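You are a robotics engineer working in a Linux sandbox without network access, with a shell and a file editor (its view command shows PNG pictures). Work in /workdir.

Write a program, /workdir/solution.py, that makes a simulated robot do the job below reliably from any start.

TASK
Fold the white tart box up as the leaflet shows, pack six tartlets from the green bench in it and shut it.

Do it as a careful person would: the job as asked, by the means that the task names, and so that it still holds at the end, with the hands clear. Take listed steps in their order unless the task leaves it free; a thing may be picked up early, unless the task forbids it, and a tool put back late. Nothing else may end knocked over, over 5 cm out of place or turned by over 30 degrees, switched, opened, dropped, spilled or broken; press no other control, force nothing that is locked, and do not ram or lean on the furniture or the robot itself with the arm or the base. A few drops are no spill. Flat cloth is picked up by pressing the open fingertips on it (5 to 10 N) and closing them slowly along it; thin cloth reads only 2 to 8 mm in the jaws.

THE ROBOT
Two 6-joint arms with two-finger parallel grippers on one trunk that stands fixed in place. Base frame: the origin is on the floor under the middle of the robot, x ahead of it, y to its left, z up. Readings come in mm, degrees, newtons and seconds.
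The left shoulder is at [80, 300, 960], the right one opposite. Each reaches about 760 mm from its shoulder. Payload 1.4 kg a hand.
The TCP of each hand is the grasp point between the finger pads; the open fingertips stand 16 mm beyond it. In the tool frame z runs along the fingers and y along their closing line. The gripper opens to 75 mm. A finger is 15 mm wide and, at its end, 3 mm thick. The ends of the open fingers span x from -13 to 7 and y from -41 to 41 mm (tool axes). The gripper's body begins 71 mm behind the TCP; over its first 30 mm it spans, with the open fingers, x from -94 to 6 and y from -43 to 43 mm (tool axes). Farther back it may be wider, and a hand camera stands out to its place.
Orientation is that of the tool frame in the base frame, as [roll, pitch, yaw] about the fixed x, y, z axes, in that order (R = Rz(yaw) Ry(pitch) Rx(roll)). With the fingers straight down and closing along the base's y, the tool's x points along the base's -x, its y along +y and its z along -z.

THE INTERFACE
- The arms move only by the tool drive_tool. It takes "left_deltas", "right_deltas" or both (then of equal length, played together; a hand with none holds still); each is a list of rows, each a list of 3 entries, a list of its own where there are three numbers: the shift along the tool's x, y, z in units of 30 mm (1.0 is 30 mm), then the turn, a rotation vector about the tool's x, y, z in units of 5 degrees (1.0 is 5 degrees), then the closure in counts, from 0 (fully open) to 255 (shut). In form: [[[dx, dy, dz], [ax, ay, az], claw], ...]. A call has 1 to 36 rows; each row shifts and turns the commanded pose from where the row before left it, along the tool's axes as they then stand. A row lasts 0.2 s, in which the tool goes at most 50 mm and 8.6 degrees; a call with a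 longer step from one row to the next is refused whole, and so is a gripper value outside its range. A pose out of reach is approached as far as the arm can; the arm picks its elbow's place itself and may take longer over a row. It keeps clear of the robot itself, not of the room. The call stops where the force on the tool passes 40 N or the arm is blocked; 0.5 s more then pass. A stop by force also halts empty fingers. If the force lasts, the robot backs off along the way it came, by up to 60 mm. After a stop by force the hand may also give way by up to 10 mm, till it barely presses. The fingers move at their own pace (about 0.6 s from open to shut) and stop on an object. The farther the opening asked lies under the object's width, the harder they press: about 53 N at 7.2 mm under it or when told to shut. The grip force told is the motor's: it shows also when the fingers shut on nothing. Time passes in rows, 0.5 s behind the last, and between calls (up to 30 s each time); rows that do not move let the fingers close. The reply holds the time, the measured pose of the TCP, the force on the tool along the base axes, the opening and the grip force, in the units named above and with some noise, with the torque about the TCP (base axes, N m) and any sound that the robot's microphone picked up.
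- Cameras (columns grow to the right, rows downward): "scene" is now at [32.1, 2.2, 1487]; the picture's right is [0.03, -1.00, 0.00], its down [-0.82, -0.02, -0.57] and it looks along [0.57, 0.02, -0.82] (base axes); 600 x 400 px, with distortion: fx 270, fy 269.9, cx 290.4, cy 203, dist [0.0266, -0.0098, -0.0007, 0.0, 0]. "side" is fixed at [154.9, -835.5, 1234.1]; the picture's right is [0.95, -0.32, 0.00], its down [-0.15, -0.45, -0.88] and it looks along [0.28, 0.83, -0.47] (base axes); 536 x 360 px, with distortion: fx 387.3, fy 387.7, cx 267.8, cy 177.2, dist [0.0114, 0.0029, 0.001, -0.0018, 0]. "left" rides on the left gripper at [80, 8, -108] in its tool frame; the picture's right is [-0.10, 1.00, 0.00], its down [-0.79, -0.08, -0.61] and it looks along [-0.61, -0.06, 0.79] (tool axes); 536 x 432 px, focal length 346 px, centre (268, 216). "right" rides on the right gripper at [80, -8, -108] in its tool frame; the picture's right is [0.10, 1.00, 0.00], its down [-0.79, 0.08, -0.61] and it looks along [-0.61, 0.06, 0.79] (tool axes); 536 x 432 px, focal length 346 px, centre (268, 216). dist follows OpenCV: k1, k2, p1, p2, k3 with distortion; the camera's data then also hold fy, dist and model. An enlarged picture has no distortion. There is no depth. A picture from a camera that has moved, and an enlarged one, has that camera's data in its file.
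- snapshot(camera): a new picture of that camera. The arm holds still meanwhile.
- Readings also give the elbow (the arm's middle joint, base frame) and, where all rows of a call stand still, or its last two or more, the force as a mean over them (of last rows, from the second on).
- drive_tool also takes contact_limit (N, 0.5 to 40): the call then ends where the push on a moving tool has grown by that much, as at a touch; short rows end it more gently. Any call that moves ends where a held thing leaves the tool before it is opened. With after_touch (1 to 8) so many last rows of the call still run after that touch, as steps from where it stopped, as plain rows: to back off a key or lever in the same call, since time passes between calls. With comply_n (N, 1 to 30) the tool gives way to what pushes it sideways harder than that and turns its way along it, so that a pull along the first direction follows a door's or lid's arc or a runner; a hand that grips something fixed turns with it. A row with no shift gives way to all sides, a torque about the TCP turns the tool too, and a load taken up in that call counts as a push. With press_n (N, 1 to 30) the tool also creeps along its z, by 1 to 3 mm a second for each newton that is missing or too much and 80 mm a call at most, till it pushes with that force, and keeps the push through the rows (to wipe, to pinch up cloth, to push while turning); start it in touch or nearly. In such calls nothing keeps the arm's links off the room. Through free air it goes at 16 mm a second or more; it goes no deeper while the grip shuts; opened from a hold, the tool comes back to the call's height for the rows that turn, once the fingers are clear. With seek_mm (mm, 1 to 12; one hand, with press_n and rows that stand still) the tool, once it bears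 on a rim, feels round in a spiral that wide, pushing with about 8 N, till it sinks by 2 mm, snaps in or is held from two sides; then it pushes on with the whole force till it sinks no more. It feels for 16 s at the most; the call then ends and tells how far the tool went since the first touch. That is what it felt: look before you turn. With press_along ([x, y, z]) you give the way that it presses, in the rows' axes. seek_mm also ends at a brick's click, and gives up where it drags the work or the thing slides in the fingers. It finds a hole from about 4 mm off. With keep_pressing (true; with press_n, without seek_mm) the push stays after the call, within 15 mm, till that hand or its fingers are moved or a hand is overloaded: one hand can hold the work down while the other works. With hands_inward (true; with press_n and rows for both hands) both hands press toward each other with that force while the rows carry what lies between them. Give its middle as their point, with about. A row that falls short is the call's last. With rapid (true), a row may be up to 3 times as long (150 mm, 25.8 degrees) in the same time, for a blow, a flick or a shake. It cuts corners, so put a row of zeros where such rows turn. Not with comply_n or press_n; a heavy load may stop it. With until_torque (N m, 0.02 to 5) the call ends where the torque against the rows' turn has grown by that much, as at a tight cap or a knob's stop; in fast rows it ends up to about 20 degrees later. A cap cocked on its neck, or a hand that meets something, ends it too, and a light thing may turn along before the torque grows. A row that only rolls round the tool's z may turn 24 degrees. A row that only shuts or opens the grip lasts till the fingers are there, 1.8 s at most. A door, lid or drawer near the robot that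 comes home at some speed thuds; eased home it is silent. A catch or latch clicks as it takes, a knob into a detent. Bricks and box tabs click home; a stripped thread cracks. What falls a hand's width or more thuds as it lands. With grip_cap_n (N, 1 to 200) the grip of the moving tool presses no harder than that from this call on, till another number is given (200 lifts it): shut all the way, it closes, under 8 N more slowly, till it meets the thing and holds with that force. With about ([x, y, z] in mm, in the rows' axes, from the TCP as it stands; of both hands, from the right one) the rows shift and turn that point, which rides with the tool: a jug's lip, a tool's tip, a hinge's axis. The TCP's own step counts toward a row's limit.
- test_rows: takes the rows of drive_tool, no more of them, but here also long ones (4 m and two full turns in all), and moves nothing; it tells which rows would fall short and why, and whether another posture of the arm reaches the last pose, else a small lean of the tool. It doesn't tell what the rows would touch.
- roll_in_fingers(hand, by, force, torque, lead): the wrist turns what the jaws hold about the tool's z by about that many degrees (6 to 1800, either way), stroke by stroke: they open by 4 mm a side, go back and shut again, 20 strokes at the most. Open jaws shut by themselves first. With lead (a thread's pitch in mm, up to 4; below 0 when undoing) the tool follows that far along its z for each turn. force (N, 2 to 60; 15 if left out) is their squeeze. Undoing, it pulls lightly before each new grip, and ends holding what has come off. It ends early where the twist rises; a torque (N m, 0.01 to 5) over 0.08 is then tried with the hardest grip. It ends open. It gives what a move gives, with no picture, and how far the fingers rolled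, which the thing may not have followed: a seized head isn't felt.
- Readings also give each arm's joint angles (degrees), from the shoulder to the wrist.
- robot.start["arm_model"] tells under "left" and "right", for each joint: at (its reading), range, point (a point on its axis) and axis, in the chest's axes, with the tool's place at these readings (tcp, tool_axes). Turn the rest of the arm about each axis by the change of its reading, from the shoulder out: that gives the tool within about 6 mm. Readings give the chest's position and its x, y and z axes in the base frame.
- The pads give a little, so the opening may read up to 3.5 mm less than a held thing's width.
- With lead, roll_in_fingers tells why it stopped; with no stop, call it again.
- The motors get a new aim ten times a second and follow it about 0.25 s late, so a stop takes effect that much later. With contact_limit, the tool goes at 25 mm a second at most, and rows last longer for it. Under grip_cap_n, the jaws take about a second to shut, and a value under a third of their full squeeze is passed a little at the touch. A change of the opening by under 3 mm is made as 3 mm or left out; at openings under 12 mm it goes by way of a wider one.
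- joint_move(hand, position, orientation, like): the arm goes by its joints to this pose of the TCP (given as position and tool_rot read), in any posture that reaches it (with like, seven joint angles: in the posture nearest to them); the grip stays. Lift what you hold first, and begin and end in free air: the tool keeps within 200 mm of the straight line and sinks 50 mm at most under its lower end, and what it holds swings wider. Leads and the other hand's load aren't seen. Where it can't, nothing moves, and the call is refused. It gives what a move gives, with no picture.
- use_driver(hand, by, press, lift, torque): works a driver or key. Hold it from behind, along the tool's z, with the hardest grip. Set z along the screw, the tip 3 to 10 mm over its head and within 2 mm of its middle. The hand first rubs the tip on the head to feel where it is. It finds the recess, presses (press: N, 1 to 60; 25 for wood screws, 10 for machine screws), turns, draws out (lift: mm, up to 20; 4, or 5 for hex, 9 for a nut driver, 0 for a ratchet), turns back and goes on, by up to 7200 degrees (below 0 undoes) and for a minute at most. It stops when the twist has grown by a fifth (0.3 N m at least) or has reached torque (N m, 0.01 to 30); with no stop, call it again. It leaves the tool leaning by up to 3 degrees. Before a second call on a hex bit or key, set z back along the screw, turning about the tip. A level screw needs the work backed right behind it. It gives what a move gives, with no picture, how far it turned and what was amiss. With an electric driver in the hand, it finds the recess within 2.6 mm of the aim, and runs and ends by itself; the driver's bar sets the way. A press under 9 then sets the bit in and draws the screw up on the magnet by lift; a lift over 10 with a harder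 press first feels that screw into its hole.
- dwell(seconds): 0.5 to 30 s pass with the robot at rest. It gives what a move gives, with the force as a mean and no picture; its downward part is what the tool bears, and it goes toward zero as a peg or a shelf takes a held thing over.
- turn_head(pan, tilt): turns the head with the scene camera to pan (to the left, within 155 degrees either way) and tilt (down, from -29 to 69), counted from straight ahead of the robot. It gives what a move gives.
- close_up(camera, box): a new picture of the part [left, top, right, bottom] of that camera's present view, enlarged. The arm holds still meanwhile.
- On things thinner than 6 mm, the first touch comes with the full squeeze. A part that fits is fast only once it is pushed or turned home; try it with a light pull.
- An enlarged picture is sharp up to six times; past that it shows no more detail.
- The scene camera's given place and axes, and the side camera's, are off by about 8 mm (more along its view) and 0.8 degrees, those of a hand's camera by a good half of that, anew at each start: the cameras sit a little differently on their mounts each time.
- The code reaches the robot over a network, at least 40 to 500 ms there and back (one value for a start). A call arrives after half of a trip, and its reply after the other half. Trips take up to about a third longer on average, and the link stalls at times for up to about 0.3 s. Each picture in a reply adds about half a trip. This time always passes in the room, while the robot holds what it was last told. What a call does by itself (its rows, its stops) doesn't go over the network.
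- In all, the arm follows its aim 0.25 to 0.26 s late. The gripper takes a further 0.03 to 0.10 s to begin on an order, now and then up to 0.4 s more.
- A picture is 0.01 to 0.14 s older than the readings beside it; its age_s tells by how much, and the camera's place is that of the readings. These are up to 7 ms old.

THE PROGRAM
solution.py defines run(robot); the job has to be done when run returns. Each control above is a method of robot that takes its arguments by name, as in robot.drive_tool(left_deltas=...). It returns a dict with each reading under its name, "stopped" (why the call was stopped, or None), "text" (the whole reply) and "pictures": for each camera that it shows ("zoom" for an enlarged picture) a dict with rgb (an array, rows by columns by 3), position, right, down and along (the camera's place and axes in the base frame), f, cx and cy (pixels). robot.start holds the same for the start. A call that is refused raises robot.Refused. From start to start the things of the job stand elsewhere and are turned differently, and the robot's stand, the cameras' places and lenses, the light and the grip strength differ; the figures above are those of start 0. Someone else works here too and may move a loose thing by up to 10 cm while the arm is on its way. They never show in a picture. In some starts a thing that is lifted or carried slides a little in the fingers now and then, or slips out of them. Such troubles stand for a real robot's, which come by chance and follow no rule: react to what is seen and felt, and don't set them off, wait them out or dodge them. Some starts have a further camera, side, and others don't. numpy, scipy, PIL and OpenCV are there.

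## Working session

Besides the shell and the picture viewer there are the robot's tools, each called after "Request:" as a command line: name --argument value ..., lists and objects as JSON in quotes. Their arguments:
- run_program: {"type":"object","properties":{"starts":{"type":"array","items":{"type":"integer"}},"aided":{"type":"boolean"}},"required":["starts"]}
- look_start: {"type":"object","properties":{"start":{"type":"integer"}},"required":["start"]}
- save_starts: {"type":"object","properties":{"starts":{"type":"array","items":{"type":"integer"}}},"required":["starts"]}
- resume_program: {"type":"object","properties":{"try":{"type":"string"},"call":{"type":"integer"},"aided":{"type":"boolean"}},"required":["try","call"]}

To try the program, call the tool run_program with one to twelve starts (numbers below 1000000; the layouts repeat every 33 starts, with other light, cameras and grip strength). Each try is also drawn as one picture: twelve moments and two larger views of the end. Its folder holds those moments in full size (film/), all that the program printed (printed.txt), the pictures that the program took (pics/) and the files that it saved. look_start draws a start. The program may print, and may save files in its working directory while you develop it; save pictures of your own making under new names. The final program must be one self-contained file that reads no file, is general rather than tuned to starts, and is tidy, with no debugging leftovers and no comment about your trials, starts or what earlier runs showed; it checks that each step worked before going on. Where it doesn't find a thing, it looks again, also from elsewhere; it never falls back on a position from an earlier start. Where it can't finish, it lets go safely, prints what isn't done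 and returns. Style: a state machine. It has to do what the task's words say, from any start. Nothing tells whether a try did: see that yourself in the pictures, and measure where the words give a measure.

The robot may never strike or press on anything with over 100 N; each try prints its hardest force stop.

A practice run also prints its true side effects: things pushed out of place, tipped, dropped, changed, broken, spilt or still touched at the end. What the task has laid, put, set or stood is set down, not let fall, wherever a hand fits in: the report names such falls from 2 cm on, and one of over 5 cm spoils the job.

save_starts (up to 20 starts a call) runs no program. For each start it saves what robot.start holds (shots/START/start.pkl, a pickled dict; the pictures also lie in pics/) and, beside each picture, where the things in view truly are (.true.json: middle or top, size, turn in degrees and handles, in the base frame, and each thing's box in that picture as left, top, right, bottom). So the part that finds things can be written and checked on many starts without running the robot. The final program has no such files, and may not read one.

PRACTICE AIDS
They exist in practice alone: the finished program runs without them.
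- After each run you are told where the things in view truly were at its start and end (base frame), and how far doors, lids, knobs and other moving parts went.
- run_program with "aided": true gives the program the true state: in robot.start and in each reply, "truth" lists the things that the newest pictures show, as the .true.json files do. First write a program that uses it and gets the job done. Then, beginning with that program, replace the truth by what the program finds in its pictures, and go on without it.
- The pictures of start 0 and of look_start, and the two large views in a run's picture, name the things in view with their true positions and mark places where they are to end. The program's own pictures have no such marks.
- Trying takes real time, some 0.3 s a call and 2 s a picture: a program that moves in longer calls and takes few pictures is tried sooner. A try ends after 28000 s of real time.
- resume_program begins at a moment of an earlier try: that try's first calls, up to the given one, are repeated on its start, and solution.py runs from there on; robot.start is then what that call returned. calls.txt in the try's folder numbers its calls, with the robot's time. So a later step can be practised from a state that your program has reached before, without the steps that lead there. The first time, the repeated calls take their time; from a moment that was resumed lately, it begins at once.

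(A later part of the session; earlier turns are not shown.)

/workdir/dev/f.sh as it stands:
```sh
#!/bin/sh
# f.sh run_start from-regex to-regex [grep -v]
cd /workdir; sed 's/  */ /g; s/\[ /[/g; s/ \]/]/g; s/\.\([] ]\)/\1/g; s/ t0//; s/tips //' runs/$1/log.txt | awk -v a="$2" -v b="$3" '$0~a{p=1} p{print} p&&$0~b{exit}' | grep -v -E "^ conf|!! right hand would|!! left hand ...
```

```bash
cd /workdir; for s in 8 12; do echo "== $s"; W=190 dev/f.sh 096_start$s "packing the six" "NOTHING"; done
```

```text
== 8
@646 packing the six tartlets t=1606/1676
shut (0, 0, 1)
 > over r [-2 44 68] [-2 82 30] err [-2 2 -2] F [-2 3 5] w 54.7 g 0 box[409 -127] y176 bw=91 l=64
 look665 0.35 [404 -131] 176 e [-0 -0 0] bw=90(91) l=66(64) f=56(60)
@665 lid t=1644/1718
 > under l [-4 -62 84] [-4 -35 110] err [-3 -3 -1] F [9 -8 2] w 37.2 g 1 box[408 -128] y176 
 look678 0.35 [404 -132] 176 e [1 0 -0] bw=85(86) l=77(76) f=86(86)
 lack 12.3
 > under l [-5 -59 78] [-5 -32 103] err [-4 -7 -5] F [8 -11 2] w 37.2 g 1 box[408 -129] y176 
 look682 0.37 [404 -134] 176 e [1 -1 -0] bw=86(86) l=79(78) f=98(99)
 lack 4.5
 > under l [-4 -52 76] [-4 -25 102] err [-3 -5 -6] F [10 -14 2] w 37.4 g 2 box[408 -130] y176 
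 look687 0.35 [403 -135] 176 e [0 -0 0] bw=86(86) l=79(78) f=90(123)
 lack 10.0
 > under l [4 -35 72] [4 -9 98] err [4 4 -8] F [12 -12 -0] w 37.4 g 2 box[408 -131] y176 
 look692 0.34 [403 -135] 176 e [0 0 0] bw=86(86) l=78(77) f=101(152)
 lack 2.4
 > tuck l [2 -44 57] [2 -23 78] err [2 -2 2] F [2 -2 4] w 30.3 g 2 box[408 -131] y176 
 > tuck l [2 -44 57] [2 -23 78] err [2 -2 2] F [2 -2 4] w 30.3 g 2 box[408 -131] y176 
 > tuck l [2 -44 57] [2 -23 78] err [2 -2 2] F [2 -2 4] w 30.3 g 2 box[408 -131] y176 
 > tuck l [2 -44 57] [2 -23 78] err [2 -2 2] F [2 -2 4] w 30.3 g 2 box[408 -131] y176 
 > turned l [3 -58 62] [3 -32 75] err [-5 3 1] F [1 -1 3] w 28.7 g 3 box[415 -123] y174 
 > pressed l [7 -72 50] [6 -33 69] err [-2 7 32] F [-7 2 16] w 43.0 g 0 box[415 -123] y174 
 look722 0.28 [412 -120] 173 e [0 1 0] bw=49(47) l=43(45) f=99(85)
shut (0, 0, 1)
 > over r [-2 42 69] [-1 81 30] err [-1 1 -7] F [-2 1 3] w 55.1 g 1 box[417 -116] y173 bw=86 l=72
 look743 0.32 [412 -119] 173 e [0 1 0] bw=85(86) l=74(72) f=73(85)
@743 lid t=1774/1906
 > under l [1 -59 75] [1 -32 101] err [1 -3 -2] F [11 -6 2] w 37.1 g 0 box[417 -116] y173 
 look756 0.35 [412 -119] 173 e [0 1 0] bw=85(86) l=75(73) f=103(104)
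 lack 0.2
 > tuck l [4 -60 52] [4 -39 73] err [5 -1 -2] F [-1 -0 4] w 30.3 g 1 box[416 -117] y174 
 > tuck l [4 -60 52] [4 -39 73] err [5 -1 -2] F [-1 -0 4] w 30.3 g 1 box[416 -117] y174 
 > tuck l [4 -60 52] [4 -39 73] err [5 -1 -2] F [-1 -0 4] w 30.3 g 1 box[416 -117] y174 
 > tuck l [4 -60 52] [4 -39 73] err [5 -1 -2] F [-1 -0 4] w 30.3 g 1 box[416 -117] y174 
 > turned l [1 -74 57] [1 -46 70] err [-1 -1 -4] F [12 -5 1] w 30.3 g 0 box[418 -118] y173 
 > pressed l [4 -91 36] [4 -52 52] err [2 0 2] F [-0 1 4] w 43.0 g 0 box[418 -118] y173 
 look777 0.28 [414 -123] 172 e [1 -1 -1] bw=43(50) l=62(52) f=81(90)
 look778 0.28 [414 -123] 172 e [1 -1 -1] bw=43(50) l=62(52) f=81(90)
shut (0, 0, 1)
 > over r [-1 54 85] [-0 92 45] err [-11 -1 6] F [0 3 10] w 55.1 g 2 box[429 -108] y174 bw=78 l=56
 look802 0.28 [425 -111] 173 e [1 1 -0] bw=78(78) l=57(56) f=72(90) nbe=90(121)
 look805 0.33 [425 -111] 173 e [1 1 -0] bw=80(81) l=59(58) f=90(90) nbe=90(117)
 look808 0.32 [425 -112] 173 e [1 1 -0] bw=81(84) l=67(63) f=87(90) nbe=90(104)
@808 lid t=1891/2058
 > under l [2 -44 104] [2 -17 130] err [3 2 2] F [9 -4 -0] w 37.1 g 0 box[429 -108] y174 
 look821 0.34 [424 -112] 173 e [-0 1 -1] bw=84(86) l=81(78) f=102(89) nw=88(94)
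 lack 0.6
 > tuck l [5 -48 85] [5 -30 107] err [5 4 30] F [5 -4 20] w 28.9 g 0 box[429 -108] y174 
 > tuck l [6 -47 85] [6 -29 107] err [5 5 30] F [4 -5 20] w 28.9 g 0 box[429 -108] y174 
 > tuck l [6 -47 85] [6 -29 108] err [5 5 30] F [6 -4 19] w 28.9 g 0 box[429 -108] y174 
 > tuck l [6 -47 85] [6 -29 108] err [5 5 30] F [6 -4 19] w 28.9 g 0 box[429 -108] y174 
SETBACK the flap did not go in behind the front wall ['shut:2103', 'tuck_flap:2081'] box[429 -108] y174 bw=86 f=89 l=79
 look846 0.27 [423 -104] 174 e [0 -1 0] bw=45(50) l=60(52) f=80(89)
 look847 0.25 [423 -104] 174 e [-0 -0 0] bw=50(50) l=52(52) f=96(89)
shut (0, 0, 1)
 > over r [4 50 68] [5 91 30] err [-6 2 -9] F [-1 1 5] w 56.3 g 0 box[438 -95] y175 bw=84 l=69
 look871 0.33 [433 -99] 175 e [-0 1 0] bw=83(84) l=72(70) f=83(89)
@871 lid t=1999/2172
 > under l [3 -53 87] [3 -27 113] err [4 -1 1] F [11 -7 1] w 37.1 g 1 box[437 -95] y175 
 look884 0.36 [432 -99] 175 e [0 1 -0] bw=84(85) l=74(72) f=108(108)
 lack -4.3
 > tuck l [6 -63 55] [6 -41 77] err [5 -0 1] F [-1 -0 4] w 30.3 g 0 box[437 -101] y175 
 > tuck l [6 -63 55] [6 -41 77] err [5 -0 1] F [-1 -0 4] w 30.3 g 0 box[437 -101] y175 
 > tuck l [6 -63 55] [6 -41 77] err [5 -0 1] F [-1 -0 4] w 30.3 g 0 box[437 -101] y175 
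 > tuck l [6 -63 55] [6 -41 77] err [5 -0 1] F [-1 -0 4] w 30.3 g 0 box[437 -101] y175 
 > turned l [1 -78 59] [1 -50 72] err [0 0 -1] F [13 -6 -0] w 30.3 g 0 box[438 -102] y175 
 > pressed l [7 -97 35] [6 -57 51] err [5 -0 4] F [0 1 3] w 43.2 g 0 box[438 -102] y175 
 look906 0.27 [433 -107] 175 e [0 -0 -0] bw=53(50) l=52(54) f=95(90)
 look907 0.27 [433 -107] 175 e [0 -0 -0] bw=52(50) l=53(54) f=94(90)
shut (0, 0, 1)
 > over r [4 46 67] [5 86 28] err [-4 -0 -10] F [-1 -0 5] w 56.3 g 1 box[446 -99] y176 bw=85 l=73
 look931 0.35 [442 -103] 175 e [0 1 -0] bw=84(85) l=76(73) f=73(89)
@931 lid t=2106/2290
 > under l [3 -58 74] [3 -31 100] err [4 -2 -1] F [11 -7 2] w 37.1 g 1 box[446 -99] y176 
 look944 0.37 [441 -103] 175 e [-0 1 -0] bw=85(86) l=78(76) f=106(106)
 lack -1.9
 > tuck l [4 -62 56] [4 -40 78] err [4 -0 2] F [-1 -1 4] w 30.3 g 1 box[446 -103] y176 
 > tuck l [4 -62 56] [4 -40 78] err [4 -0 2] F [-1 -1 4] w 30.3 g 1 box[446 -103] y176 
 > tuck l [4 -62 56] [4 -40 78] err [4 -0 2] F [-1 -1 4] w 30.3 g 1 box[446 -103] y176 
 > tuck l [4 -62 56] [4 -40 78] err [4 -0 2] F [-1 -1 4] w 30.3 g 1 box[446 -103] y176 
 > turned l [2 -74 56] [2 -46 69] err [1 2 -4] F [13 -6 1] w 30.3 g 0 box[446 -103] y175 
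 > pressed l [5 -93 34] [4 -53 51] err [3 0 3] F [-1 1 4] w 43.4 g 0 box[446 -103] y175 
 look966 0.26 [441 -108] 175 e [0 -0 0] bw=52(50) l=53(54) f=94(90)
 look967 0.26 [441 -108] 175 e [0 -0 0] bw=51(50) l=54(54) f=92(90)
shut (0, 0, 1)
 > over r [1 58 90] [2 97 48] err [-11 4 10] F [2 6 13] w 56.6 g 2 box[458 -93] y177 bw=72 l=58
 look991 0.26 [453 -97] 177 e [0 1 0] bw=73(72) l=58(58) f=70(90) nbe=90(98) fbe=90(105)
 look992 0.22 [452 -116] 177 e [-1 -19 0] bw=98(74) l=36(58) f=91(90) nbe=90(100) fbe=91(106)
 look995 0.32 [453 -97] 177 e [-0 1 0] bw=78(79) l=60(59) f=89(90) nbe=90(100) fbe=90(106)
 look998 0.32 [453 -97] 177 e [-0 1 0] bw=82(82) l=63(61) f=89(90) nbe=90(100) fbe=90(105)
@998 lid t=2226/2435
 > under l [1 -47 105] [0 -20 132] err [1 -3 -4] F [10 -5 1] w 37.1 g 0 box[457 -94] y177 
 look1011 0.37 [452 -98] 177 e [-0 1 -0] bw=84(86) l=82(78) f=88(90)
 lack 9.6
 > under l [1 -40 101] [1 -13 127] err [1 -4 -5] F [11 -4 0] w 37.1 g 0 box[457 -94] y177 
 look1014 0.37 [452 -98] 176 e [-0 1 -0] bw=84(86) l=82(78) f=88(90)
 lack 9.7
 > under l [1 -33 100] [1 -6 126] err [1 -4 -3] F [13 -6 1] w 37.1 g 0 box[457 -94] y177 
 look1017 0.37 [452 -98] 177 e [-0 1 -0] bw=85(86) l=81(78) f=103(90)
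 lack 0.1
 > tuck l [6 -37 81] [6 -18 103] err [5 1 26] F [2 -1 20] w 28.7 g 0 box[457 -94] y177 
 > tuck l [7 -36 81] [6 -18 103] err [5 2 26] F [7 -4 21] w 28.7 g 0 box[457 -94] y177 
 > tuck l [8 -35 81] [8 -17 103] err [7 3 26] F [2 -4 21] w 28.7 g 0 box[457 -94] y177 
 > tuck l [8 -35 81] [7 -17 103] err [6 3 26] F [7 -5 20] w 28.7 g 0 box[457 -94] y177 
SETBACK the flap did not go in behind the front wall ['shut:2103', 'tuck_flap:2081'] box[457 -94] y177 bw=86 f=89 l=79
 ~moved [-7 15] drive_tool ['recover:2181', 'let_go:1207']
 look1042 0.26 [445 -84] 177 e [-0 -0 -0] bw=53(50) l=52(54) f=91(89)
 look1043 0.12 [444 -101] 178 e [-1 -18 0] bw=77(50) l=29(54) f=102(89)
shut (0, 0, 1)
 ~moved [-3 18] drive_tool ['shut:2099', 'push_lid_over:2035']
 > over r [0 75 77] [2 115 37] err [-8 2 -1] F [-1 2 8] w 55.8 g 1 box[458 -49] y179 bw=69 l=58
 look1067 0.16 [453 -77] 179 e [-0 -24 0] bw=96(69) l=65(58) f=46(89) nbe=90(96) fbe=90(102)
 look1068 0.16 [453 -80] 179 e [-0 -26 1] bw=109(69) l=70(58) f=56(89) nbe=90(96) fbe=90(101)
 look1069 0.30 [454 -53] 179 e [0 1 0] bw=70(70) l=59(58) f=88(89) nbe=90(96) fbe=90(100)
 look1070 0.21 [452 -76] 179 e [-1 -23 0] bw=98(70) l=31(58) f=91(89) nbe=90(96) fbe=91(98)
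 look1071 0.30 [454 -53] 179 e [0 1 0] bw=71(70) l=58(58) f=87(89) nbe=90(96) fbe=90(98)
 look1072 0.22 [452 -71] 179 e [-1 -17 0] bw=93(71) l=37(58) f=91(89) nbe=90(95) fbe=90(96)
 look1075 0.22 [452 -72] 179 e [-1 -18 0] bw=95(72) l=36(58) f=90(89) nbe=90(94) fbe=90(95)
 look1076 0.22 [452 -70] 179 e [-1 -17 0] bw=94(73) l=38(58) f=91(89) nbe=90(94) fbe=90(95)
 look1077 0.30 [453 -53] 179 e [-0 1 0] bw=74(74) l=58(58) f=88(89) nbe=90(94)
 look1078 0.32 [453 -52] 179 e [-1 1 0] bw=74(74) l=59(58) f=89(89)
 look1081 0.32 [453 -53] 179 e [-1 0 0] bw=75(75) l=59(58) f=89(89)
 look1084 0.32 [453 -52] 179 e [-1 1 0] bw=78(79) l=61(60) f=89(89)
SETBACK the lid does not stand as it should ['shut:2101', 'slope_lid:2048'] box[458 -48] y179 bw=81 f=89 l=61
 look1093 0.27 [453 -51] 179 e [-1 -0 -1] bw=53(51) l=54(55) f=92(89)
 look1094 0.27 [453 -51] 179 e [-1 -0 -1] bw=53(51) l=54(55) f=92(89)
bring [400 -140] 176.0
 > pinch l [-107 -32 26] err [2 1 -6] F [-2 0 7] w 2.0 g 54 box[453 -44] y179 t1 
 ~moved [-41 -82] drive_tool ['shut:2095', 'ready:1305', 'carry:1272']
 look1107 0.26 [408 -130] 177 e [1 0 -0] fw=95(90)
 look1108 0.25 [408 -130] 177 e [1 0 -0] f=97(89) fw=95(90)
== 12
@677 packing the six tartlets t=1541/1657
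shut (0, 0, 1)
 > over r [-2 42 70] [-1 81 31] err [-1 0 -0] F [2 2 6] w 55.1 g 0 box[410 -144] y176 bw=90 l=60
 look696 0.33 [401 -145] 176 e [2 -2 -0] bw=90(90) l=62(60) f=56(60)
@696 lid t=1574/1697
 > under l [-2 -56 95] [-1 -29 121] err [0 -2 1] F [9 -10 3] w 37.2 g 1 box[410 -144] y176 
 look709 0.33 [401 -142] 176 e [2 0 -0] bw=83(86) l=76(71) f=91(93)
 lack 6.7
 > under l [-2 -53 93] [-2 -27 119] err [-0 -3 2] F [9 -14 3] w 37.2 g 2 box[410 -144] y176 
 look714 0.34 [401 -145] 176 e [1 -2 -1] bw=85(85) l=75(73) f=95(95)
 lack 5.9
 > under l [-2 -50 90] [-2 -23 117] err [-1 -4 0] F [9 -17 3] w 37.6 g 3 box[410 -146] y176 
 look719 0.33 [401 -147] 175 e [2 -2 -1] bw=86(85) l=75(74) f=88(113)
 lack 11.2
 > under l [4 -35 83] [4 -8 109] err [6 3 -5] F [8 -13 -1] w 37.2 g 2 box[410 -147] y176 
 look724 0.34 [401 -148] 175 e [2 -2 -1] bw=86(86) l=75(73) f=88(153)
 lack 11.4
SETBACK the flap does not fold under ['shut:2103', 'tuck_flap:2073', 'fold_flap_under:2068'] box[410 -147] y176 bw=90 l=61 f=167
 look735 0.29 [401 -143] 175 e [1 -1 -1] bw=53(50) l=40(43) f=108(98)
shut (0, 0, 1)
 > over r [-2 40 76] [-2 80 35] err [-1 -2 -1] F [-1 3 5] w 56.6 g 0 box[410 -143] y175 bw=88 l=60
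 look755 0.29 [402 -142] 175 e [3 -0 -1] bw=86(88) l=63(60) f=78(98)
@755 lid t=1666/1831
 > under l [-3 -50 100] [-2 -24 126] err [1 -1 0] F [10 -7 2] w 37.2 g 0 box[410 -143] y175 
 look768 0.33 [402 -143] 175 e [2 -1 -1] bw=88(89) l=62(60) f=112(111)
 lack -2.7
 > tuck l [-3 -56 57] [-3 -35 78] err [-1 1 2] F [-1 1 5] w 30.0 g 1 box[410 -143] y175 
 > tuck l [-3 -56 57] [-3 -35 78] err [-1 1 2] F [-1 1 5] w 30.0 g 1 box[410 -143] y175 
 > tuck l [-3 -56 57] [-3 -35 78] err [-1 1 2] F [-1 1 5] w 30.0 g 1 box[410 -143] y175 
 > tuck l [-3 -56 57] [-3 -35 78] err [-1 1 2] F [-1 1 5] w 30.0 g 1 box[410 -143] y175 
 > turned l [-1 -71 54] [-1 -44 66] err [2 -1 -7] F [12 -8 1] w 30.0 g 0 box[410 -143] y175 
 > pressed l [-6 -84 36] [-6 -44 52] err [-3 4 11] F [-0 1 4] w 43.3 g 0 box[410 -143] y175 
 look793 0.28 [402 -143] 175 e [2 -1 -1] bw=51(49) l=49(51) f=107(98)
 look794 0.28 [402 -143] 175 e [2 -1 -1] bw=51(49) l=49(51) f=107(98)
shut (0, 0, 1)
 > over r [4 48 74] [6 88 34] err [-7 -2 -4] F [-1 2 8] w 56.6 g 1 box[421 -136] y177 bw=82 l=62
 look817 0.33 [412 -136] 176 e [1 -1 -1] bw=84(84) l=69(68) f=77(98)
@817 lid t=1765/1963
 > under l [-3 -54 90] [-3 -27 116] err [-1 -4 -1] F [6 -7 1] w 37.2 g 1 box[421 -136] y177 
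 look830 0.37 [411 -137] 176 e [1 -2 -1] bw=85(85) l=74(73) f=104(105)
 lack -0.5
 > tuck l [-1 -54 60] [-0 -33 81] err [1 5 5] F [-1 -1 4] w 30.4 g 1 box[421 -140] y177 
 > tuck l [-2 -54 58] [-1 -33 79] err [0 4 4] F [-2 0 5] w 30.4 g 1 box[421 -140] y177 
 > tuck l [-2 -55 57] [-1 -34 79] err [-0 4 3] F [1 -0 4] w 30.4 g 1 box[421 -140] y177 
 > tuck l [-3 -56 56] [-2 -35 77] err [-0 3 1] F [5 -3 3] w 30.4 g 1 box[420 -140] y177 
 > turned l [0 -75 55] [0 -48 67] err [2 -2 -6] F [11 -7 1] w 30.0 g 0 box[421 -140] y177 
 > pressed l [-3 -88 37] [-2 -48 53] err [-1 3 10] F [-0 0 5] w 43.3 g 0 box[421 -140] y177 
 look857 0.28 [410 -141] 176 e [-0 -2 -1] bw=55(50) l=47(53) f=108(98)
 look858 0.28 [410 -141] 176 e [-0 -2 -1] bw=55(50) l=47(53) f=108(98)
shut (0, 0, 1)
 > over r [4 43 71] [6 83 31] err [-4 -5 -6] F [-3 1 3] w 56.6 g 0 box[428 -136] y178 bw=84 l=69
 look879 0.33 [418 -137] 177 e [1 -2 -1] bw=84(84) l=71(69) f=80(98)
@879 lid t=1864/2088
 > under l [-2 -52 86] [-2 -25 112] err [-0 -1 -0] F [8 -8 1] w 37.2 g 0 box[428 -136] y178 
 look892 0.35 [418 -137] 177 e [0 -2 -1] bw=85(84) l=71(70) f=108(108) fw=94(90)
 lack -2.9
 > tuck l [1 -52 59] [2 -31 80] err [3 5 4] F [-1 0 3] w 30.4 g 1 box[427 -139] y177 
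 > tuck l [0 -55 55] [1 -34 77] err [2 3 1] F [1 -2 4] w 30.4 g 1 box[427 -139] y177 
 > tuck l [0 -55 55] [1 -34 77] err [2 3 1] F [1 -2 4] w 30.4 g 1 box[427 -139] y177 
 > tuck l [0 -55 55] [1 -34 77] err [2 3 1] F [1 -2 4] w 30.4 g 1 box[427 -139] y177 
 > turned l [0 -76 54] [0 -48 66] err [1 -4 -7] F [11 -8 1] w 30.0 g 0 box[428 -139] y177 
 > pressed l [-1 -89 37] [-1 -49 53] err [-0 1 8] F [-1 1 4] w 43.3 g 0 box[428 -139] y177 
 look916 0.29 [418 -140] 177 e [0 -2 -0] bw=56(50) l=47(54) f=111(98) fw=94(90)
shut (0, 0, 1)
 > over r [10 44 65] [12 85 26] err [-1 -1 -11] F [-0 -1 4] w 56.6 g 1 box[439 -138] y178 bw=85 l=75
 look939 0.32 [429 -137] 178 e [1 0 -0] bw=83(85) l=79(75) f=81(98) fw=94(90)
 look942 0.34 [429 -137] 178 e [1 -1 -0] bw=84(85) l=77(74) f=97(98) fw=94(90)
 look945 0.31 [429 -137] 178 e [1 -1 -1] bw=83(84) l=72(70) f=97(98) fw=94(90)
@945 lid t=1962/2207
 > under l [-0 -51 86] [0 -25 112] err [1 -0 -0] F [10 -8 2] w 36.9 g 0 box[438 -138] y178 
 look958 0.30 [429 -137] 177 e [1 -0 -1] bw=81(84) l=72(68) f=107(107) fw=94(90)
 lack -5.6
 > tuck l [-0 -61 53] [0 -40 74] err [1 -1 -2] F [2 -1 4] w 30.0 g 0 box[439 -142] y178 
 > tuck l [-0 -61 53] [0 -40 74] err [1 -1 -2] F [2 -1 4] w 30.0 g 0 box[439 -142] y178 
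 > tuck l [-0 -61 53] [0 -40 74] err [1 -1 -2] F [2 -1 4] w 30.0 g 0 box[439 -142] y178 
 > tuck l [-0 -61 53] [0 -40 74] err [1 -1 -2] F [2 -1 4] w 30.0 g 0 box[439 -142] y178 
 > turned l [-2 -73 58] [-2 -46 71] err [-3 2 -2] F [11 -8 1] w 30.0 g 1 box[440 -143] y177 
 > pressed l [0 -92 34] [-0 -52 51] err [-2 2 7] F [-1 1 4] w 43.3 g 0 box[440 -143] y177 
 look982 0.29 [430 -145] 177 e [-0 -4 0] bw=57(50) l=46(54) f=110(98) fw=94(90)
shut (0, 0, 1)
 > over r [10 45 65] [14 85 26] err [1 -2 -11] F [1 -1 5] w 56.6 g 1 box[449 -141] y179 bw=85 l=75
 look1005 0.28 [440 -142] 178 e [1 -2 -1] bw=86(85) l=67(75) f=78(98) fw=94(90)
@1005 lid t=2052/2309
 > under l [-5 -57 89] [-5 -30 115] err [-4 -4 -2] F [12 -10 2] w 37.2 g 1 box[449 -143] y178 
 look1018 0.36 [440 -143] 178 e [1 -2 -0] bw=85(86) l=81(79) f=95(98) fw=94(90)
 lack 5.8
 > under l [-1 -44 87] [-0 -17 113] err [-1 5 -2] F [11 -6 1] w 36.9 g 0 box[450 -145] y177 
 look1021 0.37 [440 -145] 177 e [0 -1 -0] bw=86(86) l=82(80) f=96(98) fw=94(90)
 lack 5.6
 > under l [-3 -38 94] [-3 -12 120] err [-2 3 5] F [11 -6 0] w 36.9 g 0 box[450 -145] y177 
 look1024 0.37 [440 -145] 177 e [1 -1 -0] bw=86(86) l=82(81) f=97(98) fw=94(90)
 lack 5.3
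 > under l [1 -39 87] [1 -13 113] err [2 -1 -1] F [11 -7 -0] w 36.9 g 0 box[450 -145] y177 
 look1027 0.36 [440 -145] 177 e [1 -1 -0] bw=85(86) l=84(81) f=96(98) fw=95(90)
 lack 5.2
SETBACK the flap does not fold under ['shut:2103', 'tuck_flap:2073', 'fold_flap_under:2068'] box[450 -145] y177 bw=86 l=81 f=98
 look1036 0.28 [440 -146] 177 e [-0 -3 -0] bw=58(53) l=51(56) f=102(97) fw=95(90)
 look1037 0.29 [440 -145] 177 e [0 -2 -0] bw=56(53) l=54(56) f=114(97) fw=94(90)
shut (0, 0, 1)
 > over r [10 46 66] [12 86 27] err [-1 -2 -11] F [0 -0 3] w 55.9 g 1 box[461 -142] y178 bw=85 l=74
 look1060 0.23 [452 -141] 178 e [1 -0 -1] bw=84(85) l=53(74) f=77(97) fw=95(90)
 look1061 0.05 [436 -139] 178 e [-15 2 -1] bw=83(85) l=60(74) f=67(97) fw=95(90)
 look1062 0.34 [452 -142] 177 e [1 -1 -1] bw=85(85) l=76(75) f=87(97) fw=95(90)
 look1063 0.24 [452 -141] 178 e [1 0 -1] bw=59(85) l=102(76) f=60(97) fw=94(90)
 look1064 0.31 [452 -143] 177 e [1 -2 -1] bw=87(86) l=74(76) f=68(97) fw=95(90)
 look1065 0.25 [451 -143] 178 e [1 -2 -1] bw=61(86) l=102(77) f=60(97) fw=95(90)
 look1068 0.25 [451 -142] 177 e [0 -1 -1] bw=67(85) l=93(74) f=72(97) fw=94(90)
 look1069 0.34 [451 -143] 177 e [0 -2 -1] bw=85(85) l=75(74) f=97(97) fw=95(90)
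@1069 lid t=2176/2482
 > under l [-2 -58 70] [-2 -31 97] err [-1 -4 -4] F [12 -8 1] w 37.2 g 0 box[461 -142] y178 
 look1082 0.36 [451 -143] 177 e [-0 -3 -1] bw=86(85) l=73(73) f=102(103) fw=95(90)
 lack 1.8
 > tuck l [1 -62 54] [1 -41 75] err [-0 -2 -0] F [5 -2 4] w 30.0 g 1 box[462 -147] y177 
 > tuck l [1 -62 54] [1 -41 75] err [-0 -2 -0] F [5 -2 4] w 30.0 g 1 box[462 -147] y177 
 > tuck l [1 -62 54] [1 -41 75] err [-0 -2 -0] F [5 -2 4] w 30.0 g 1 box[462 -147] y177 
 > tuck l [1 -62 54] [1 -41 75] err [-0 -2 -0] F [5 -2 4] w 30.0 g 1 box[462 -147] y177 
 > turned l [-9 -66 54] [-7 -39 67] err [-4 0 -7] F [12 -9 2] w 30.0 g 0 box[460 -141] y180 
 > pressed l [-5 -73 49] [-3 -34 66] err [-1 6 30] F [1 -1 14] w 42.6 g 0 box[460 -136] y179 
 look1110 0.28 [450 -139] 179 e [0 -4 0] bw=56(50) l=47(54) f=108(98) fw=94(90)
shut (0, 0, 1)
 > over r [9 44 64] [11 84 25] err [-3 -2 -12] F [1 0 4] w 55.9 g 1 box[472 -136] y180 bw=86 l=77
 look1133 0.32 [462 -137] 180 e [0 -2 -0] bw=87(86) l=77(77) f=69(98) fw=94(90)
 look1136 0.33 [461 -136] 180 e [1 -2 -0] bw=86(86) l=78(77) f=89(98) fw=95(90)
 look1139 0.31 [461 -134] 180 e [0 0 -1] bw=83(85) l=74(71) f=97(98) fw=95(90)
@1139 lid t=2282/2610
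 > under l [-2 -55 79] [-2 -29 105] err [-1 -3 -3] F [8 -7 1] w 37.2 g 0 box[471 -136] y180 
 look1152 0.33 [461 -135] 180 e [0 -0 -1] bw=83(84) l=73(70) f=104(104) fw=95(90)
 lack -2.3
 > tuck l [-1 -57 57] [0 -36 79] err [-0 3 3] F [-2 -0 4] w 30.4 g 1 box[472 -141] y180 
 > tuck l [-0 -58 54] [0 -37 76] err [-0 2 -0] F [-2 0 5] w 30.0 g 0 box[472 -141] y180 
 > tuck l [-0 -58 54] [0 -37 76] err [-0 2 -0] F [-2 0 5] w 30.0 g 0 box[472 -141] y180 
 > tuck l [-0 -58 54] [0 -37 76] err [-0 2 -0] F [-2 0 5] w 30.0 g 0 box[472 -141] y180 
 > turned l [-6 -67 51] [-6 -40 64] err [-2 -1 -9] F [14 -9 1] w 30.0 g 0 box[469 -132] y181 
 > pressed l [-4 -79 38] [-2 -40 55] err [1 3 19] F [-5 1 10] w 42.6 g 1 box[470 -130] y182 
 look1181 0.23 [460 -134] 182 e [0 -5 -1] fw=85(90) bw=57(50) l=46(54) f=106(94) fw=95(89)
 look1182 0.23 [460 -134] 182 e [0 -5 -1] fw=85(90) bw=57(50) l=47(54) f=109(94) fw=95(89)
 look1183 0.25 [460 -134] 182 e [1 -6 -1] bw=56(50) l=49(54) f=102(94) fw=95(89)
 look1184 0.26 [460 -133] 182 e [1 -5 -0] bw=54(50) l=52(54) f=106(94) fw=95(89)
```

```bash
cd /workdir; for s in 3 4 5 9 10 11 13; do echo "== $s"; W=150 dev/f.sh 096_start$s "packing the six" "NOTHING" | uniq; done
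```

```text
== 3
@728 packing the six tartlets t=1507/1641
shut (0, 0, 1)
 > over r [-3 40 70] [-2 79 31] err [-0 -1 -1] F [-1 4 4] w 54.6 g 0 box[404 -129] y173 bw=91 l=62
 look747 0.34 [403 -130] 173 e [2 -1 -0] bw=90(91) l=64(62) f=57(59)
@747 lid t=1537/1678
 > under l [-1 -61 85] [-1 -34 111] err [3 -5 -3] F [11 -9 2] w 37.2 g 0 box[403 -128] y173 
 look760 0.33 [402 -129] 173 e [3 -2 -1] bw=84(85) l=78(75) f=88(90)
 lack 9.7
 > under l [-1 -56 84] [-1 -29 110] err [2 -7 -2] F [10 -12 2] w 37.4 g 2 box[403 -129] y173 
 look764 0.33 [402 -129] 173 e [3 -1 -1] bw=85(85) l=77(75) f=105(105)
 lack -1.1
 > tuck l [-1 -48 60] [0 -27 81] err [3 6 5] F [-1 -1 4] w 30.1 g 2 box[403 -130] y173 
 > tuck l [-2 -50 59] [-2 -29 81] err [1 4 5] F [1 0 3] w 30.1 g 3 box[403 -130] y173 
 > tuck l [-2 -51 56] [-1 -30 78] err [1 3 2] F [-1 -1 4] w 30.1 g 3 box[403 -130] y173 
 > turned l [-3 -65 57] [-2 -37 70] err [2 2 -4] F [11 -4 2] w 30.4 g 4 box[402 -126] y173 
 > pressed l [-3 -76 51] [-3 -37 69] err [2 7 32] F [-4 2 13] w 42.3 g 0 box[402 -125] y173 
 look800 0.33 [401 -126] 173 e [3 -1 -0] bw=51(48) l=45(47) f=89(77)
shut (0, 0, 1)
 > over r [1 40 72] [2 81 32] err [2 -2 -4] F [-1 2 2] w 57.1 g 1 box[404 -125] y173 bw=84 l=69
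 look820 0.30 [402 -128] 173 e [2 -3 -0] bw=86(84) l=69(69) f=75(76)
@820 lid t=1633/1814
 > under l [-1 -54 85] [-2 -28 111] err [1 -3 -3] F [9 -8 1] w 37.0 g 0 box[404 -125] y173 
 look833 0.32 [403 -125] 173 e [3 -0 -1] bw=83(84) l=73(70) f=107(107)
 lack -4.4
 > tuck l [-3 -60 55] [-3 -39 77] err [-1 0 1] F [1 -1 5] w 30.4 g 2 box[404 -127] y172 
 > turned l [-1 -74 54] [-1 -47 67] err [-3 -1 -7] F [11 -6 1] w 30.1 g 0 box[407 -128] y171 
 > pressed l [2 -90 35] [1 -50 52] err [-1 1 4] F [-2 -0 4] w 43.2 g 0 box[407 -127] y171 
 look855 0.40 [406 -127] 171 e [2 -1 -0] bw=86(87) l=95(92) f=88(87)
@856 shutting the box t=1678/1884
== 4
@803 packing the six tartlets t=1551/1654
shut (0, 0, 1)
 > over r [-2 42 70] [-2 81 31] err [-1 -0 -0] F [-1 1 6] w 55.6 g 0 box[443 -126] y174 bw=90 l=65
 look820 0.36 [448 -123] 174 e [1 1 -0] bw=90(90) l=66(65) f=56(59)
@820 lid t=1576/1689
 > under l [-1 -62 82] [-1 -35 108] err [0 -3 -2] F [12 -7 1] w 37.2 g 0 box[443 -126] y174 
 look832 0.33 [448 -123] 174 e [1 0 -1] bw=85(86) l=79(77) f=106(84)
 lack -2.0
 > tuck l [-2 -61 78] [-2 -41 100] err [0 2 24] F [4 -11 17] w 29.8 g 0 box[442 -128] y174 
 > tuck l [-2 -61 78] [-2 -41 100] err [-0 2 23] F [1 -9 17] w 29.8 g 0 box[442 -128] y174 
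 > tuck l [-2 -61 78] [-2 -41 100] err [-0 2 23] F [-0 -9 17] w 29.6 g 0 box[442 -128] y174 
 > tuck l [-2 -61 77] [-2 -42 99] err [-0 2 23] F [2 -9 16] w 29.6 g 0 box[442 -128] y174 
SETBACK the flap did not go in behind the front wall ['shut:2103', 'tuck_flap:2081'] box[442 -128] y174 bw=86 f=80 l=79
 ~moved [-2 -12] drive_tool ['recover:2181', 'let_go:1207']
 look859 0.23 [446 -146] 175 e [0 -1 -0] bw=110(51) l=88(49) f=72(49)
 look860 0.12 [447 -131] 175 e [2 14 0] bw=21(51) l=77(49) f=55(49)
 look861 0.22 [446 -146] 174 e [1 -0 -0] bw=56(51) l=44(49) f=52(49)
 look862 0.27 [446 -146] 175 e [1 -0 -0] bw=54(51) l=46(49) f=51(49)
shut (0, 12, 1)
 > over r [-2 44 71] [-2 84 33] err [-3 1 -5] F [0 1 4] w 55.6 g 0 box[442 -148] y175 bw=87 l=69
 look883 0.34 [447 -146] 175 e [1 -1 -1] bw=88(87) l=69(69) f=45(49)
@883 lid t=1665/1817
 > under l [-2 -60 82] [-2 -34 108] err [-2 -3 0] F [11 -11 2] w 37.2 g 2 box[443 -149] y174 
 look896 0.35 [448 -147] 174 e [0 -1 -0] bw=86(85) l=75(74) f=92(93) fw=96(92)
 lack 8.2
 > under l [-3 -58 78] [-2 -31 104] err [-0 -3 -3] F [9 -12 2] w 37.2 g 2 box[442 -153] y175 
 look900 0.35 [447 -150] 175 e [0 0 -0] bw=85(86) l=78(76) f=100(100) fw=96(92)
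 lack 2.1
 > tuck l [-3 -56 59] [-2 -35 80] err [2 4 4] F [-2 -6 5] w 30.4 g 2 box[439 -159] y177 
 > tuck l [-3 -57 56] [-1 -36 78] err [2 4 2] F [-0 -7 5] w 30.4 g 2 box[439 -160] y177 
 > turned l [-4 -76 57] [-3 -49 69] err [2 1 -4] F [12 -8 0] w 30.4 g 1 box[439 -159] y177 
 > pressed l [-5 -93 35] [-4 -53 52] err [1 3 8] F [-0 1 5] w 43.4 g 0 box[439 -159] y177 
 look934 0.40 [444 -159] 178 e [1 -3 -0] bw=90(87) l=95(93) f=65(87) fw=96(92)
@935 shutting the box t=1716/1900
== 5
@745 packing the six tartlets t=1486/1639
shut (0, 0, 1)
 > over r [-1 43 71] [-1 81 32] err [-1 -3 1] F [-1 3 5] w 54.8 g 0 box[410 -123] y174 bw=91 l=60
 look764 0.34 [409 -123] 173 e [1 -1 -0] bw=88(91) l=64(60) f=54(58)
@764 lid t=1514/1676
 > under l [-3 -56 87] [-3 -30 113] err [-2 -4 -6] F [12 -9 1] w 37.4 g 1 box[409 -122] y173 
 look777 0.34 [409 -122] 173 e [1 -0 1] bw=88(89) l=67(64) f=103(102)
 lack 3.3
 > under l [-2 -55 87] [-3 -29 113] err [-2 -4 -4] F [7 -7 1] w 37.4 g 1 box[409 -122] y173 
 look780 0.34 [409 -122] 173 e [1 -0 1] bw=88(89) l=67(64) f=104(104)
 lack 2.4
 !! stopped in row 1 (left hand): the held thing left the tool; the commanded pose is now the measured one
 > tuck l [-2 -56 51] [-2 -35 73] err [-2 1 -3] F [-2 -0 4] w 30.3 g 3 box[409 -122] y173 
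 !! stopped in row 5 (left hand): the held thing left the tool; the commanded pose is now the measured one
 > turned l [-1 -68 55] [-1 -41 67] err [-1 2 -6] F [8 -5 1] w 29.6 g 1 box[409 -122] y173 
 > pressed l [-2 -81 35] [-2 -42 52] err [-2 5 8] F [-1 0 4] w 42.5 g 0 box[409 -121] y173 
 look813 0.38 [408 -121] 173 e [0 -1 1] bw=86(87) l=95(92) f=63(88)
@814 shutting the box t=1570/1765
== 9
@724 packing the six tartlets t=1504/1592
shut (0, 0, 1)
 > over r [-7 45 70] [-8 84 31] err [-8 0 -0] F [-1 2 7] w 55.4 g 1 box[394 -144] y175 bw=90 l=61
 look743 0.38 [400 -144] 175 e [-0 -2 1] bw=91(90) l=62(61) f=57(59)
@743 lid t=1534/1628
 > under l [1 -57 89] [1 -31 114] err [1 -0 -3] F [10 -10 2] w 37.2 g 2 box[393 -146] y175 
 look756 0.38 [400 -146] 176 e [-0 -2 1] bw=86(86) l=78(77) f=72(74)
 lack 21.4
 > under l [1 -58 85] [1 -31 111] err [2 -7 -4] F [10 -14 2] w 37.4 g 2 box[392 -149] y176 
 look760 0.39 [399 -149] 176 e [-0 -2 0] bw=86(86) l=79(78) f=71(73)
 lack 22.2
 > under l [1 -57 83] [0 -29 108] err [0 -12 -4] F [7 -18 3] w 37.6 g 3 box[392 -153] y176 
 look765 0.39 [399 -153] 176 e [0 -2 0] bw=86(86) l=80(79) f=72(76)
 lack 21.6
 > under l [1 -57 82] [-0 -29 108] err [-1 -20 -2] F [8 -20 6] w 37.8 g 4 box[393 -156] y176 
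 look770 0.39 [400 -156] 176 e [0 -2 -0] bw=86(86) l=81(79) f=71(76)
 lack 21.7
SETBACK the flap does not fold under ['shut:2103', 'tuck_flap:2073', 'fold_flap_under:2068'] box[394 -158] y176 bw=86 l=80 f=74
 ~moved [-12 -40] drive_tool ['recover:2181', 'let_go:1207']
 look781 0.17 [389 -181] 177 e [2 30 0] bw=47(51) l=40(47) f=73(60)
 look782 0.08 [391 -154] 177 e [3 57 0] bw=42(51) l=33(47) f=90(60)
 look783 0.28 [388 -213] 177 e [0 -2 -0] bw=53(51) l=45(47) f=64(60)
 look784 0.33 [388 -213] 177 e [0 -2 0] bw=52(51) l=46(47) f=62(60)
shut (0, 12, 1)
 > over r [24 46 77] [23 86 37] err [-6 1 0] F [0 2 4] w 56.4 g 0 box[382 -212] y176 bw=85 l=64
 look804 0.34 [389 -212] 177 e [0 -2 1] bw=87(85) l=63(64) f=60(60)
@804 lid t=1637/1782
 > under l [-2 -50 100] [-3 -23 126] err [-2 -1 1] F [8 -11 2] w 37.2 g 0 box[382 -212] y176 
 look817 0.35 [389 -212] 176 e [0 -2 0] bw=85(84) l=66(67) f=100(99)
 lack 2.8
 !! stopped in row 2 (left hand): the held thing left the tool; the commanded pose is now the measured one
 > tuck l [-5 -58 53] [-5 -37 75] err [-3 -0 -1] F [-1 -1 5] w 30.2 g 2 box[380 -212] y176 
 !! stopped in row 5 (left hand): the held thing left the tool; the commanded pose is now the measured one
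 > turned l [-3 -69 54] [-3 -41 66] err [0 -2 -7] F [9 -9 1] w 29.8 g 0 box[379 -210] y176 
 > pressed l [-6 -82 37] [-6 -43 53] err [-3 3 10] F [0 -1 4] w 42.8 g 0 box[379 -210] y176 
 look851 0.39 [385 -209] 176 e [-0 -1 0] bw=87(87) l=93(92) f=93(88)
@852 shutting the box t=1696/1873
== 10
@649 packing the six tartlets t=1354/1483
shut (0, 0, 1)
 > over r [-2 42 69] [-2 81 30] err [-2 1 -1] F [-2 3 7] w 55.4 g 0 box[414 -131] y177 bw=90 l=61
 look668 0.33 [405 -127] 177 e [-0 0 -0] bw=89(90) l=64(61) f=55(59)
@668 lid t=1383/1519
 > under l [-5 -59 92] [-5 -32 119] err [-3 -3 1] F [8 -11 3] w 37.4 g 2 box[413 -131] y177 
 look681 0.33 [405 -126] 177 e [1 1 -0] bw=87(88) l=72(69) f=92(92)
 lack 9.6
 > under l [-4 -53 88] [-4 -26 114] err [-4 -3 -1] F [5 -12 2] w 37.4 g 2 box[413 -131] y176 
 look686 0.35 [405 -127] 177 e [1 1 1] bw=84(85) l=77(74) f=102(103)
 lack -0.2
 > tuck l [0 -46 62] [1 -27 82] err [2 11 7] F [-2 -2 5] w 27.7 g 3 box[412 -135] y177 
 > tuck l [1 -48 59] [2 -28 81] err [3 9 5] F [-3 -1 4] w 30.4 g 2 box[412 -135] y177 
 > tuck l [-0 -50 59] [1 -29 81] err [2 8 4] F [1 -1 3] w 30.4 g 2 box[412 -135] y177 
 > tuck l [-1 -52 58] [-0 -31 80] err [1 6 4] F [3 -1 3] w 30.6 g 2 box[412 -135] y177 
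 > turned l [1 -65 58] [1 -37 71] err [-1 2 -2] F [11 -7 1] w 30.8 g 5 box[417 -127] y177 
 > pressed l [0 -74 49] [1 -35 67] err [-2 10 30] F [-6 3 15] w 42.7 g 0 box[417 -126] y177 
 look726 0.38 [408 -122] 178 e [-0 1 0] bw=85(86) l=86(83) f=95(92)
shut (0, 0, 1)
 > over r [0 44 79] [-0 83 40] err [0 -0 -2] F [-1 2 3] w 55.2 g 0 box[417 -127] y177 bw=86 l=83
 look746 0.24 [408 -123] 178 e [0 0 0] bw=87(86) l=57(83) f=71(92)
 look747 0.25 [408 -122] 178 e [0 1 1] bw=87(86) l=56(83) f=81(92)
 look749 0.25 [408 -123] 178 e [0 0 1] bw=87(86) l=56(83) f=81(92)
 look750 0.37 [408 -123] 178 e [0 0 1] bw=86(86) l=85(83) f=96(92)
 look752 0.37 [408 -123] 178 e [-0 -0 1] bw=86(86) l=84(83) f=96(92)
 look754 0.37 [408 -123] 178 e [-0 -0 0] bw=86(86) l=84(82) f=96(92)
SETBACK the lid does not stand as it should ['shut:2101', 'slope_lid:2048'] box[417 -126] y177 bw=86 f=92 l=82
 look762 0.37 [408 -122] 177 e [0 0 0] bw=85(86) l=85(82) f=95(92)
shut (0, 0, 1)
 > over r [1 43 81] [1 83 41] err [1 -1 -1] F [0 1 4] w 56.3 g 0 box[417 -128] y177 bw=86 l=82
 look782 0.25 [408 -124] 177 e [-0 0 0] bw=87(86) l=57(82) f=71(92)
 look783 0.37 [408 -124] 177 e [-0 0 0] bw=85(86) l=85(82) f=95(92)
 look785 0.37 [408 -124] 178 e [-0 -0 0] bw=86(86) l=84(82) f=96(92)
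 look787 0.37 [408 -123] 177 e [-0 0 0] bw=86(86) l=84(82) f=96(92)
 look789 0.37 [408 -123] 177 e [-0 0 0] bw=86(86) l=84(82) f=96(92)
SETBACK the lid does not stand as it should ['shut:2101', 'slope_lid:2048'] box[417 -127] y177 bw=86 f=92 l=82
 look797 0.37 [408 -123] 177 e [-0 0 0] bw=85(86) l=85(82) f=95(92)
shut (0, 0, 1)
 > over r [-2 44 80] [-2 84 40] err [-1 -0 -2] F [-1 2 3] w 56.3 g 0 box[416 -128] y177 bw=86 l=82
 look817 0.25 [408 -124] 178 e [1 0 0] bw=86(86) l=57(82) f=70(92)
 look818 0.36 [408 -124] 177 e [1 1 0] bw=84(86) l=85(82) f=96(92)
 look820 0.36 [408 -124] 177 e [1 1 0] bw=85(86) l=85(82) f=96(92)
 look822 0.36 [408 -123] 177 e [1 1 0] bw=85(86) l=85(82) f=96(92)
 look824 0.36 [408 -123] 177 e [1 1 0] bw=85(86) l=85(82) f=96(92)
SETBACK the lid does not stand as it should ['shut:2101', 'slope_lid:2048'] box[416 -128] y177 bw=86 f=92 l=82
 look832 0.37 [408 -123] 177 e [1 1 0] bw=84(86) l=86(82) f=95(92)
shut (0, 0, 1)
 > over r [-2 43 81] [-2 83 41] err [-1 -0 -1] F [-1 2 2] w 56.3 g 0 box[416 -129] y177 bw=86 l=82
 look852 0.25 [408 -125] 177 e [1 0 0] bw=87(86) l=53(82) f=71(92)
 look853 0.36 [408 -125] 177 e [1 0 0] bw=86(86) l=84(82) f=96(92)
 look855 0.37 [408 -125] 177 e [1 0 0] bw=86(86) l=83(82) f=96(92)
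 look857 0.37 [408 -125] 177 e [1 0 0] bw=86(86) l=83(82) f=96(92)
 look859 0.36 [408 -125] 177 e [1 0 0] bw=86(86) l=84(82) f=96(92)
SETBACK the lid does not stand as it should ['shut:2101', 'slope_lid:2048'] box[416 -129] y177 bw=86 f=92 l=82
 look867 0.37 [408 -125] 177 e [1 0 0] bw=86(86) l=84(82) f=96(92)
shut (0, 0, 1)
 > over r [2 43 81] [2 82 41] err [3 -1 -1] F [-0 2 3] w 56.3 g 0 box[416 -130] y177 bw=86 l=82
 look887 0.26 [407 -127] 177 e [1 -0 0] bw=87(86) l=52(82) f=70(92)
 look888 0.27 [408 -126] 177 e [1 1 0] bw=65(86) l=103(82) f=70(92)
 look890 0.32 [408 -124] 177 e [0 -0 0] bw=81(82) l=66(63) f=70(74)
@890 lid t=1745/1962
 > under l [-5 -42 108] [-5 -16 135] err [-5 1 4] F [8 -8 2] w 37.2 g 0 box[417 -127] y177 
 look903 0.33 [408 -123] 177 e [-0 0 0] bw=83(83) l=66(64) f=108(108)
 lack -5.0
 > tuck l [-1 -57 55] [-1 -36 76] err [-0 -1 1] F [0 -3 5] w 30.1 g 2 box[416 -129] y177 
 > turned l [-2 -69 61] [-2 -42 73] err [-2 3 -0] F [12 -6 1] w 29.7 g 1 box[417 -129] y177 
 > pressed l [-2 -86 34] [-2 -46 51] err [-3 5 9] F [2 1 4] w 42.9 g 0 box[417 -129] y177 
 look928 0.41 [408 -127] 177 e [0 -1 -0] bw=88(87) l=93(92) f=96(87)
@929 shutting the box t=1794/2034
== 11
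@738 packing the six tartlets t=1826/1875
shut (0, 0, 1)
 > over r [-6 44 70] [-6 84 31] err [-4 -0 -0] F [0 3 6] w 55.4 g 0 box[415 -127] y173 bw=90 l=60
 look758 0.31 [410 -125] 173 e [2 -1 0] bw=88(90) l=64(60) f=55(60)
@758 lid t=1863/1917
 > under l [-6 -53 96] [-6 -27 122] err [-4 0 3] F [10 -9 3] w 37.1 g 1 box[415 -127] y173 
 look772 0.32 [410 -125] 173 e [2 -1 0] bw=86(86) l=72(69) f=93(94)
 lack 7.7
 > under l [-8 -51 93] [-8 -24 119] err [-6 -2 2] F [11 -11 3] w 37.3 g 2 box[415 -129] y173 
 look777 0.31 [411 -127] 173 e [2 -1 -0] bw=83(85) l=78(73) f=92(94)
 lack 5.9
 > under l [-7 -49 91] [-7 -22 116] err [-4 -5 1] F [11 -14 2] w 37.4 g 2 box[415 -130] y173 
 look782 0.32 [410 -129] 173 e [2 -1 -0] bw=84(85) l=77(73) f=102(103)
 lack 0.2
 > tuck l [0 -44 59] [1 -23 81] err [6 10 5] F [-1 -3 3] w 30.6 g 1 box[412 -136] y174 
 > tuck l [0 -44 57] [1 -23 80] err [6 9 3] F [2 -3 4] w 30.6 g 2 box[412 -136] y174 
 > tuck l [0 -45 57] [1 -24 79] err [6 8 3] F [-1 0 3] w 29.9 g 2 box[412 -136] y174 
 > tuck l [-1 -47 57] [-1 -27 79] err [4 6 3] F [-1 0 3] w 30.1 g 2 box[412 -136] y174 
 > turned l [-5 -68 63] [-4 -41 76] err [-3 3 2] F [10 -5 0] w 29.8 g 1 box[416 -133] y173 
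 > pressed l [-2 -86 36] [-2 -46 53] err [-1 4 7] F [2 -0 4] w 43.4 g 1 box[416 -133] y173 
 look818 0.37 [411 -132] 173 e [1 -2 -0] bw=87(87) l=92(89) f=93(90)
@819 shutting the box t=1946/2039
== 13
@671 packing the six tartlets t=1694/1732
shut (0, 0, 1)
 > over r [-6 42 71] [-5 81 32] err [-3 -1 1] F [-1 3 6] w 55.6 g 0 box[409 -133] y172 bw=90 l=58
 look690 0.35 [404 -133] 172 e [1 -1 -0] bw=90(90) l=60(58) f=59(60)
@690 lid t=1731/1774
 > under l [-4 -55 99] [-5 -28 125] err [-2 -2 1] F [10 -9 1] w 37.3 g 1 box[408 -132] y171 
 look703 0.34 [403 -132] 171 e [2 -1 1] bw=88(89) l=66(64) f=99(99)
 lack 6.3
 > under l [-6 -48 99] [-6 -21 125] err [-4 1 2] F [11 -11 2] w 37.3 g 2 box[408 -132] y171 
 look708 0.33 [404 -132] 171 e [2 -1 1] bw=87(88) l=68(65) f=114(114)
 lack -5.9
 > tuck l [3 -61 50] [3 -40 71] err [4 -3 -5] F [1 -3 4] w 30.0 g 2 box[408 -134] y171 
 > turned l [2 -69 59] [1 -42 72] err [-4 1 -1] F [9 -5 1] w 29.7 g 0 box[413 -134] y169 
 > pressed l [5 -89 37] [3 -49 54] err [-2 0 8] F [-1 -1 5] w 42.7 g 0 box[413 -134] y169 
 look734 0.37 [409 -134] 169 e [2 -0 0] bw=86(87) l=95(92) f=91(88)
@735 shutting the box t=1803/1882
```

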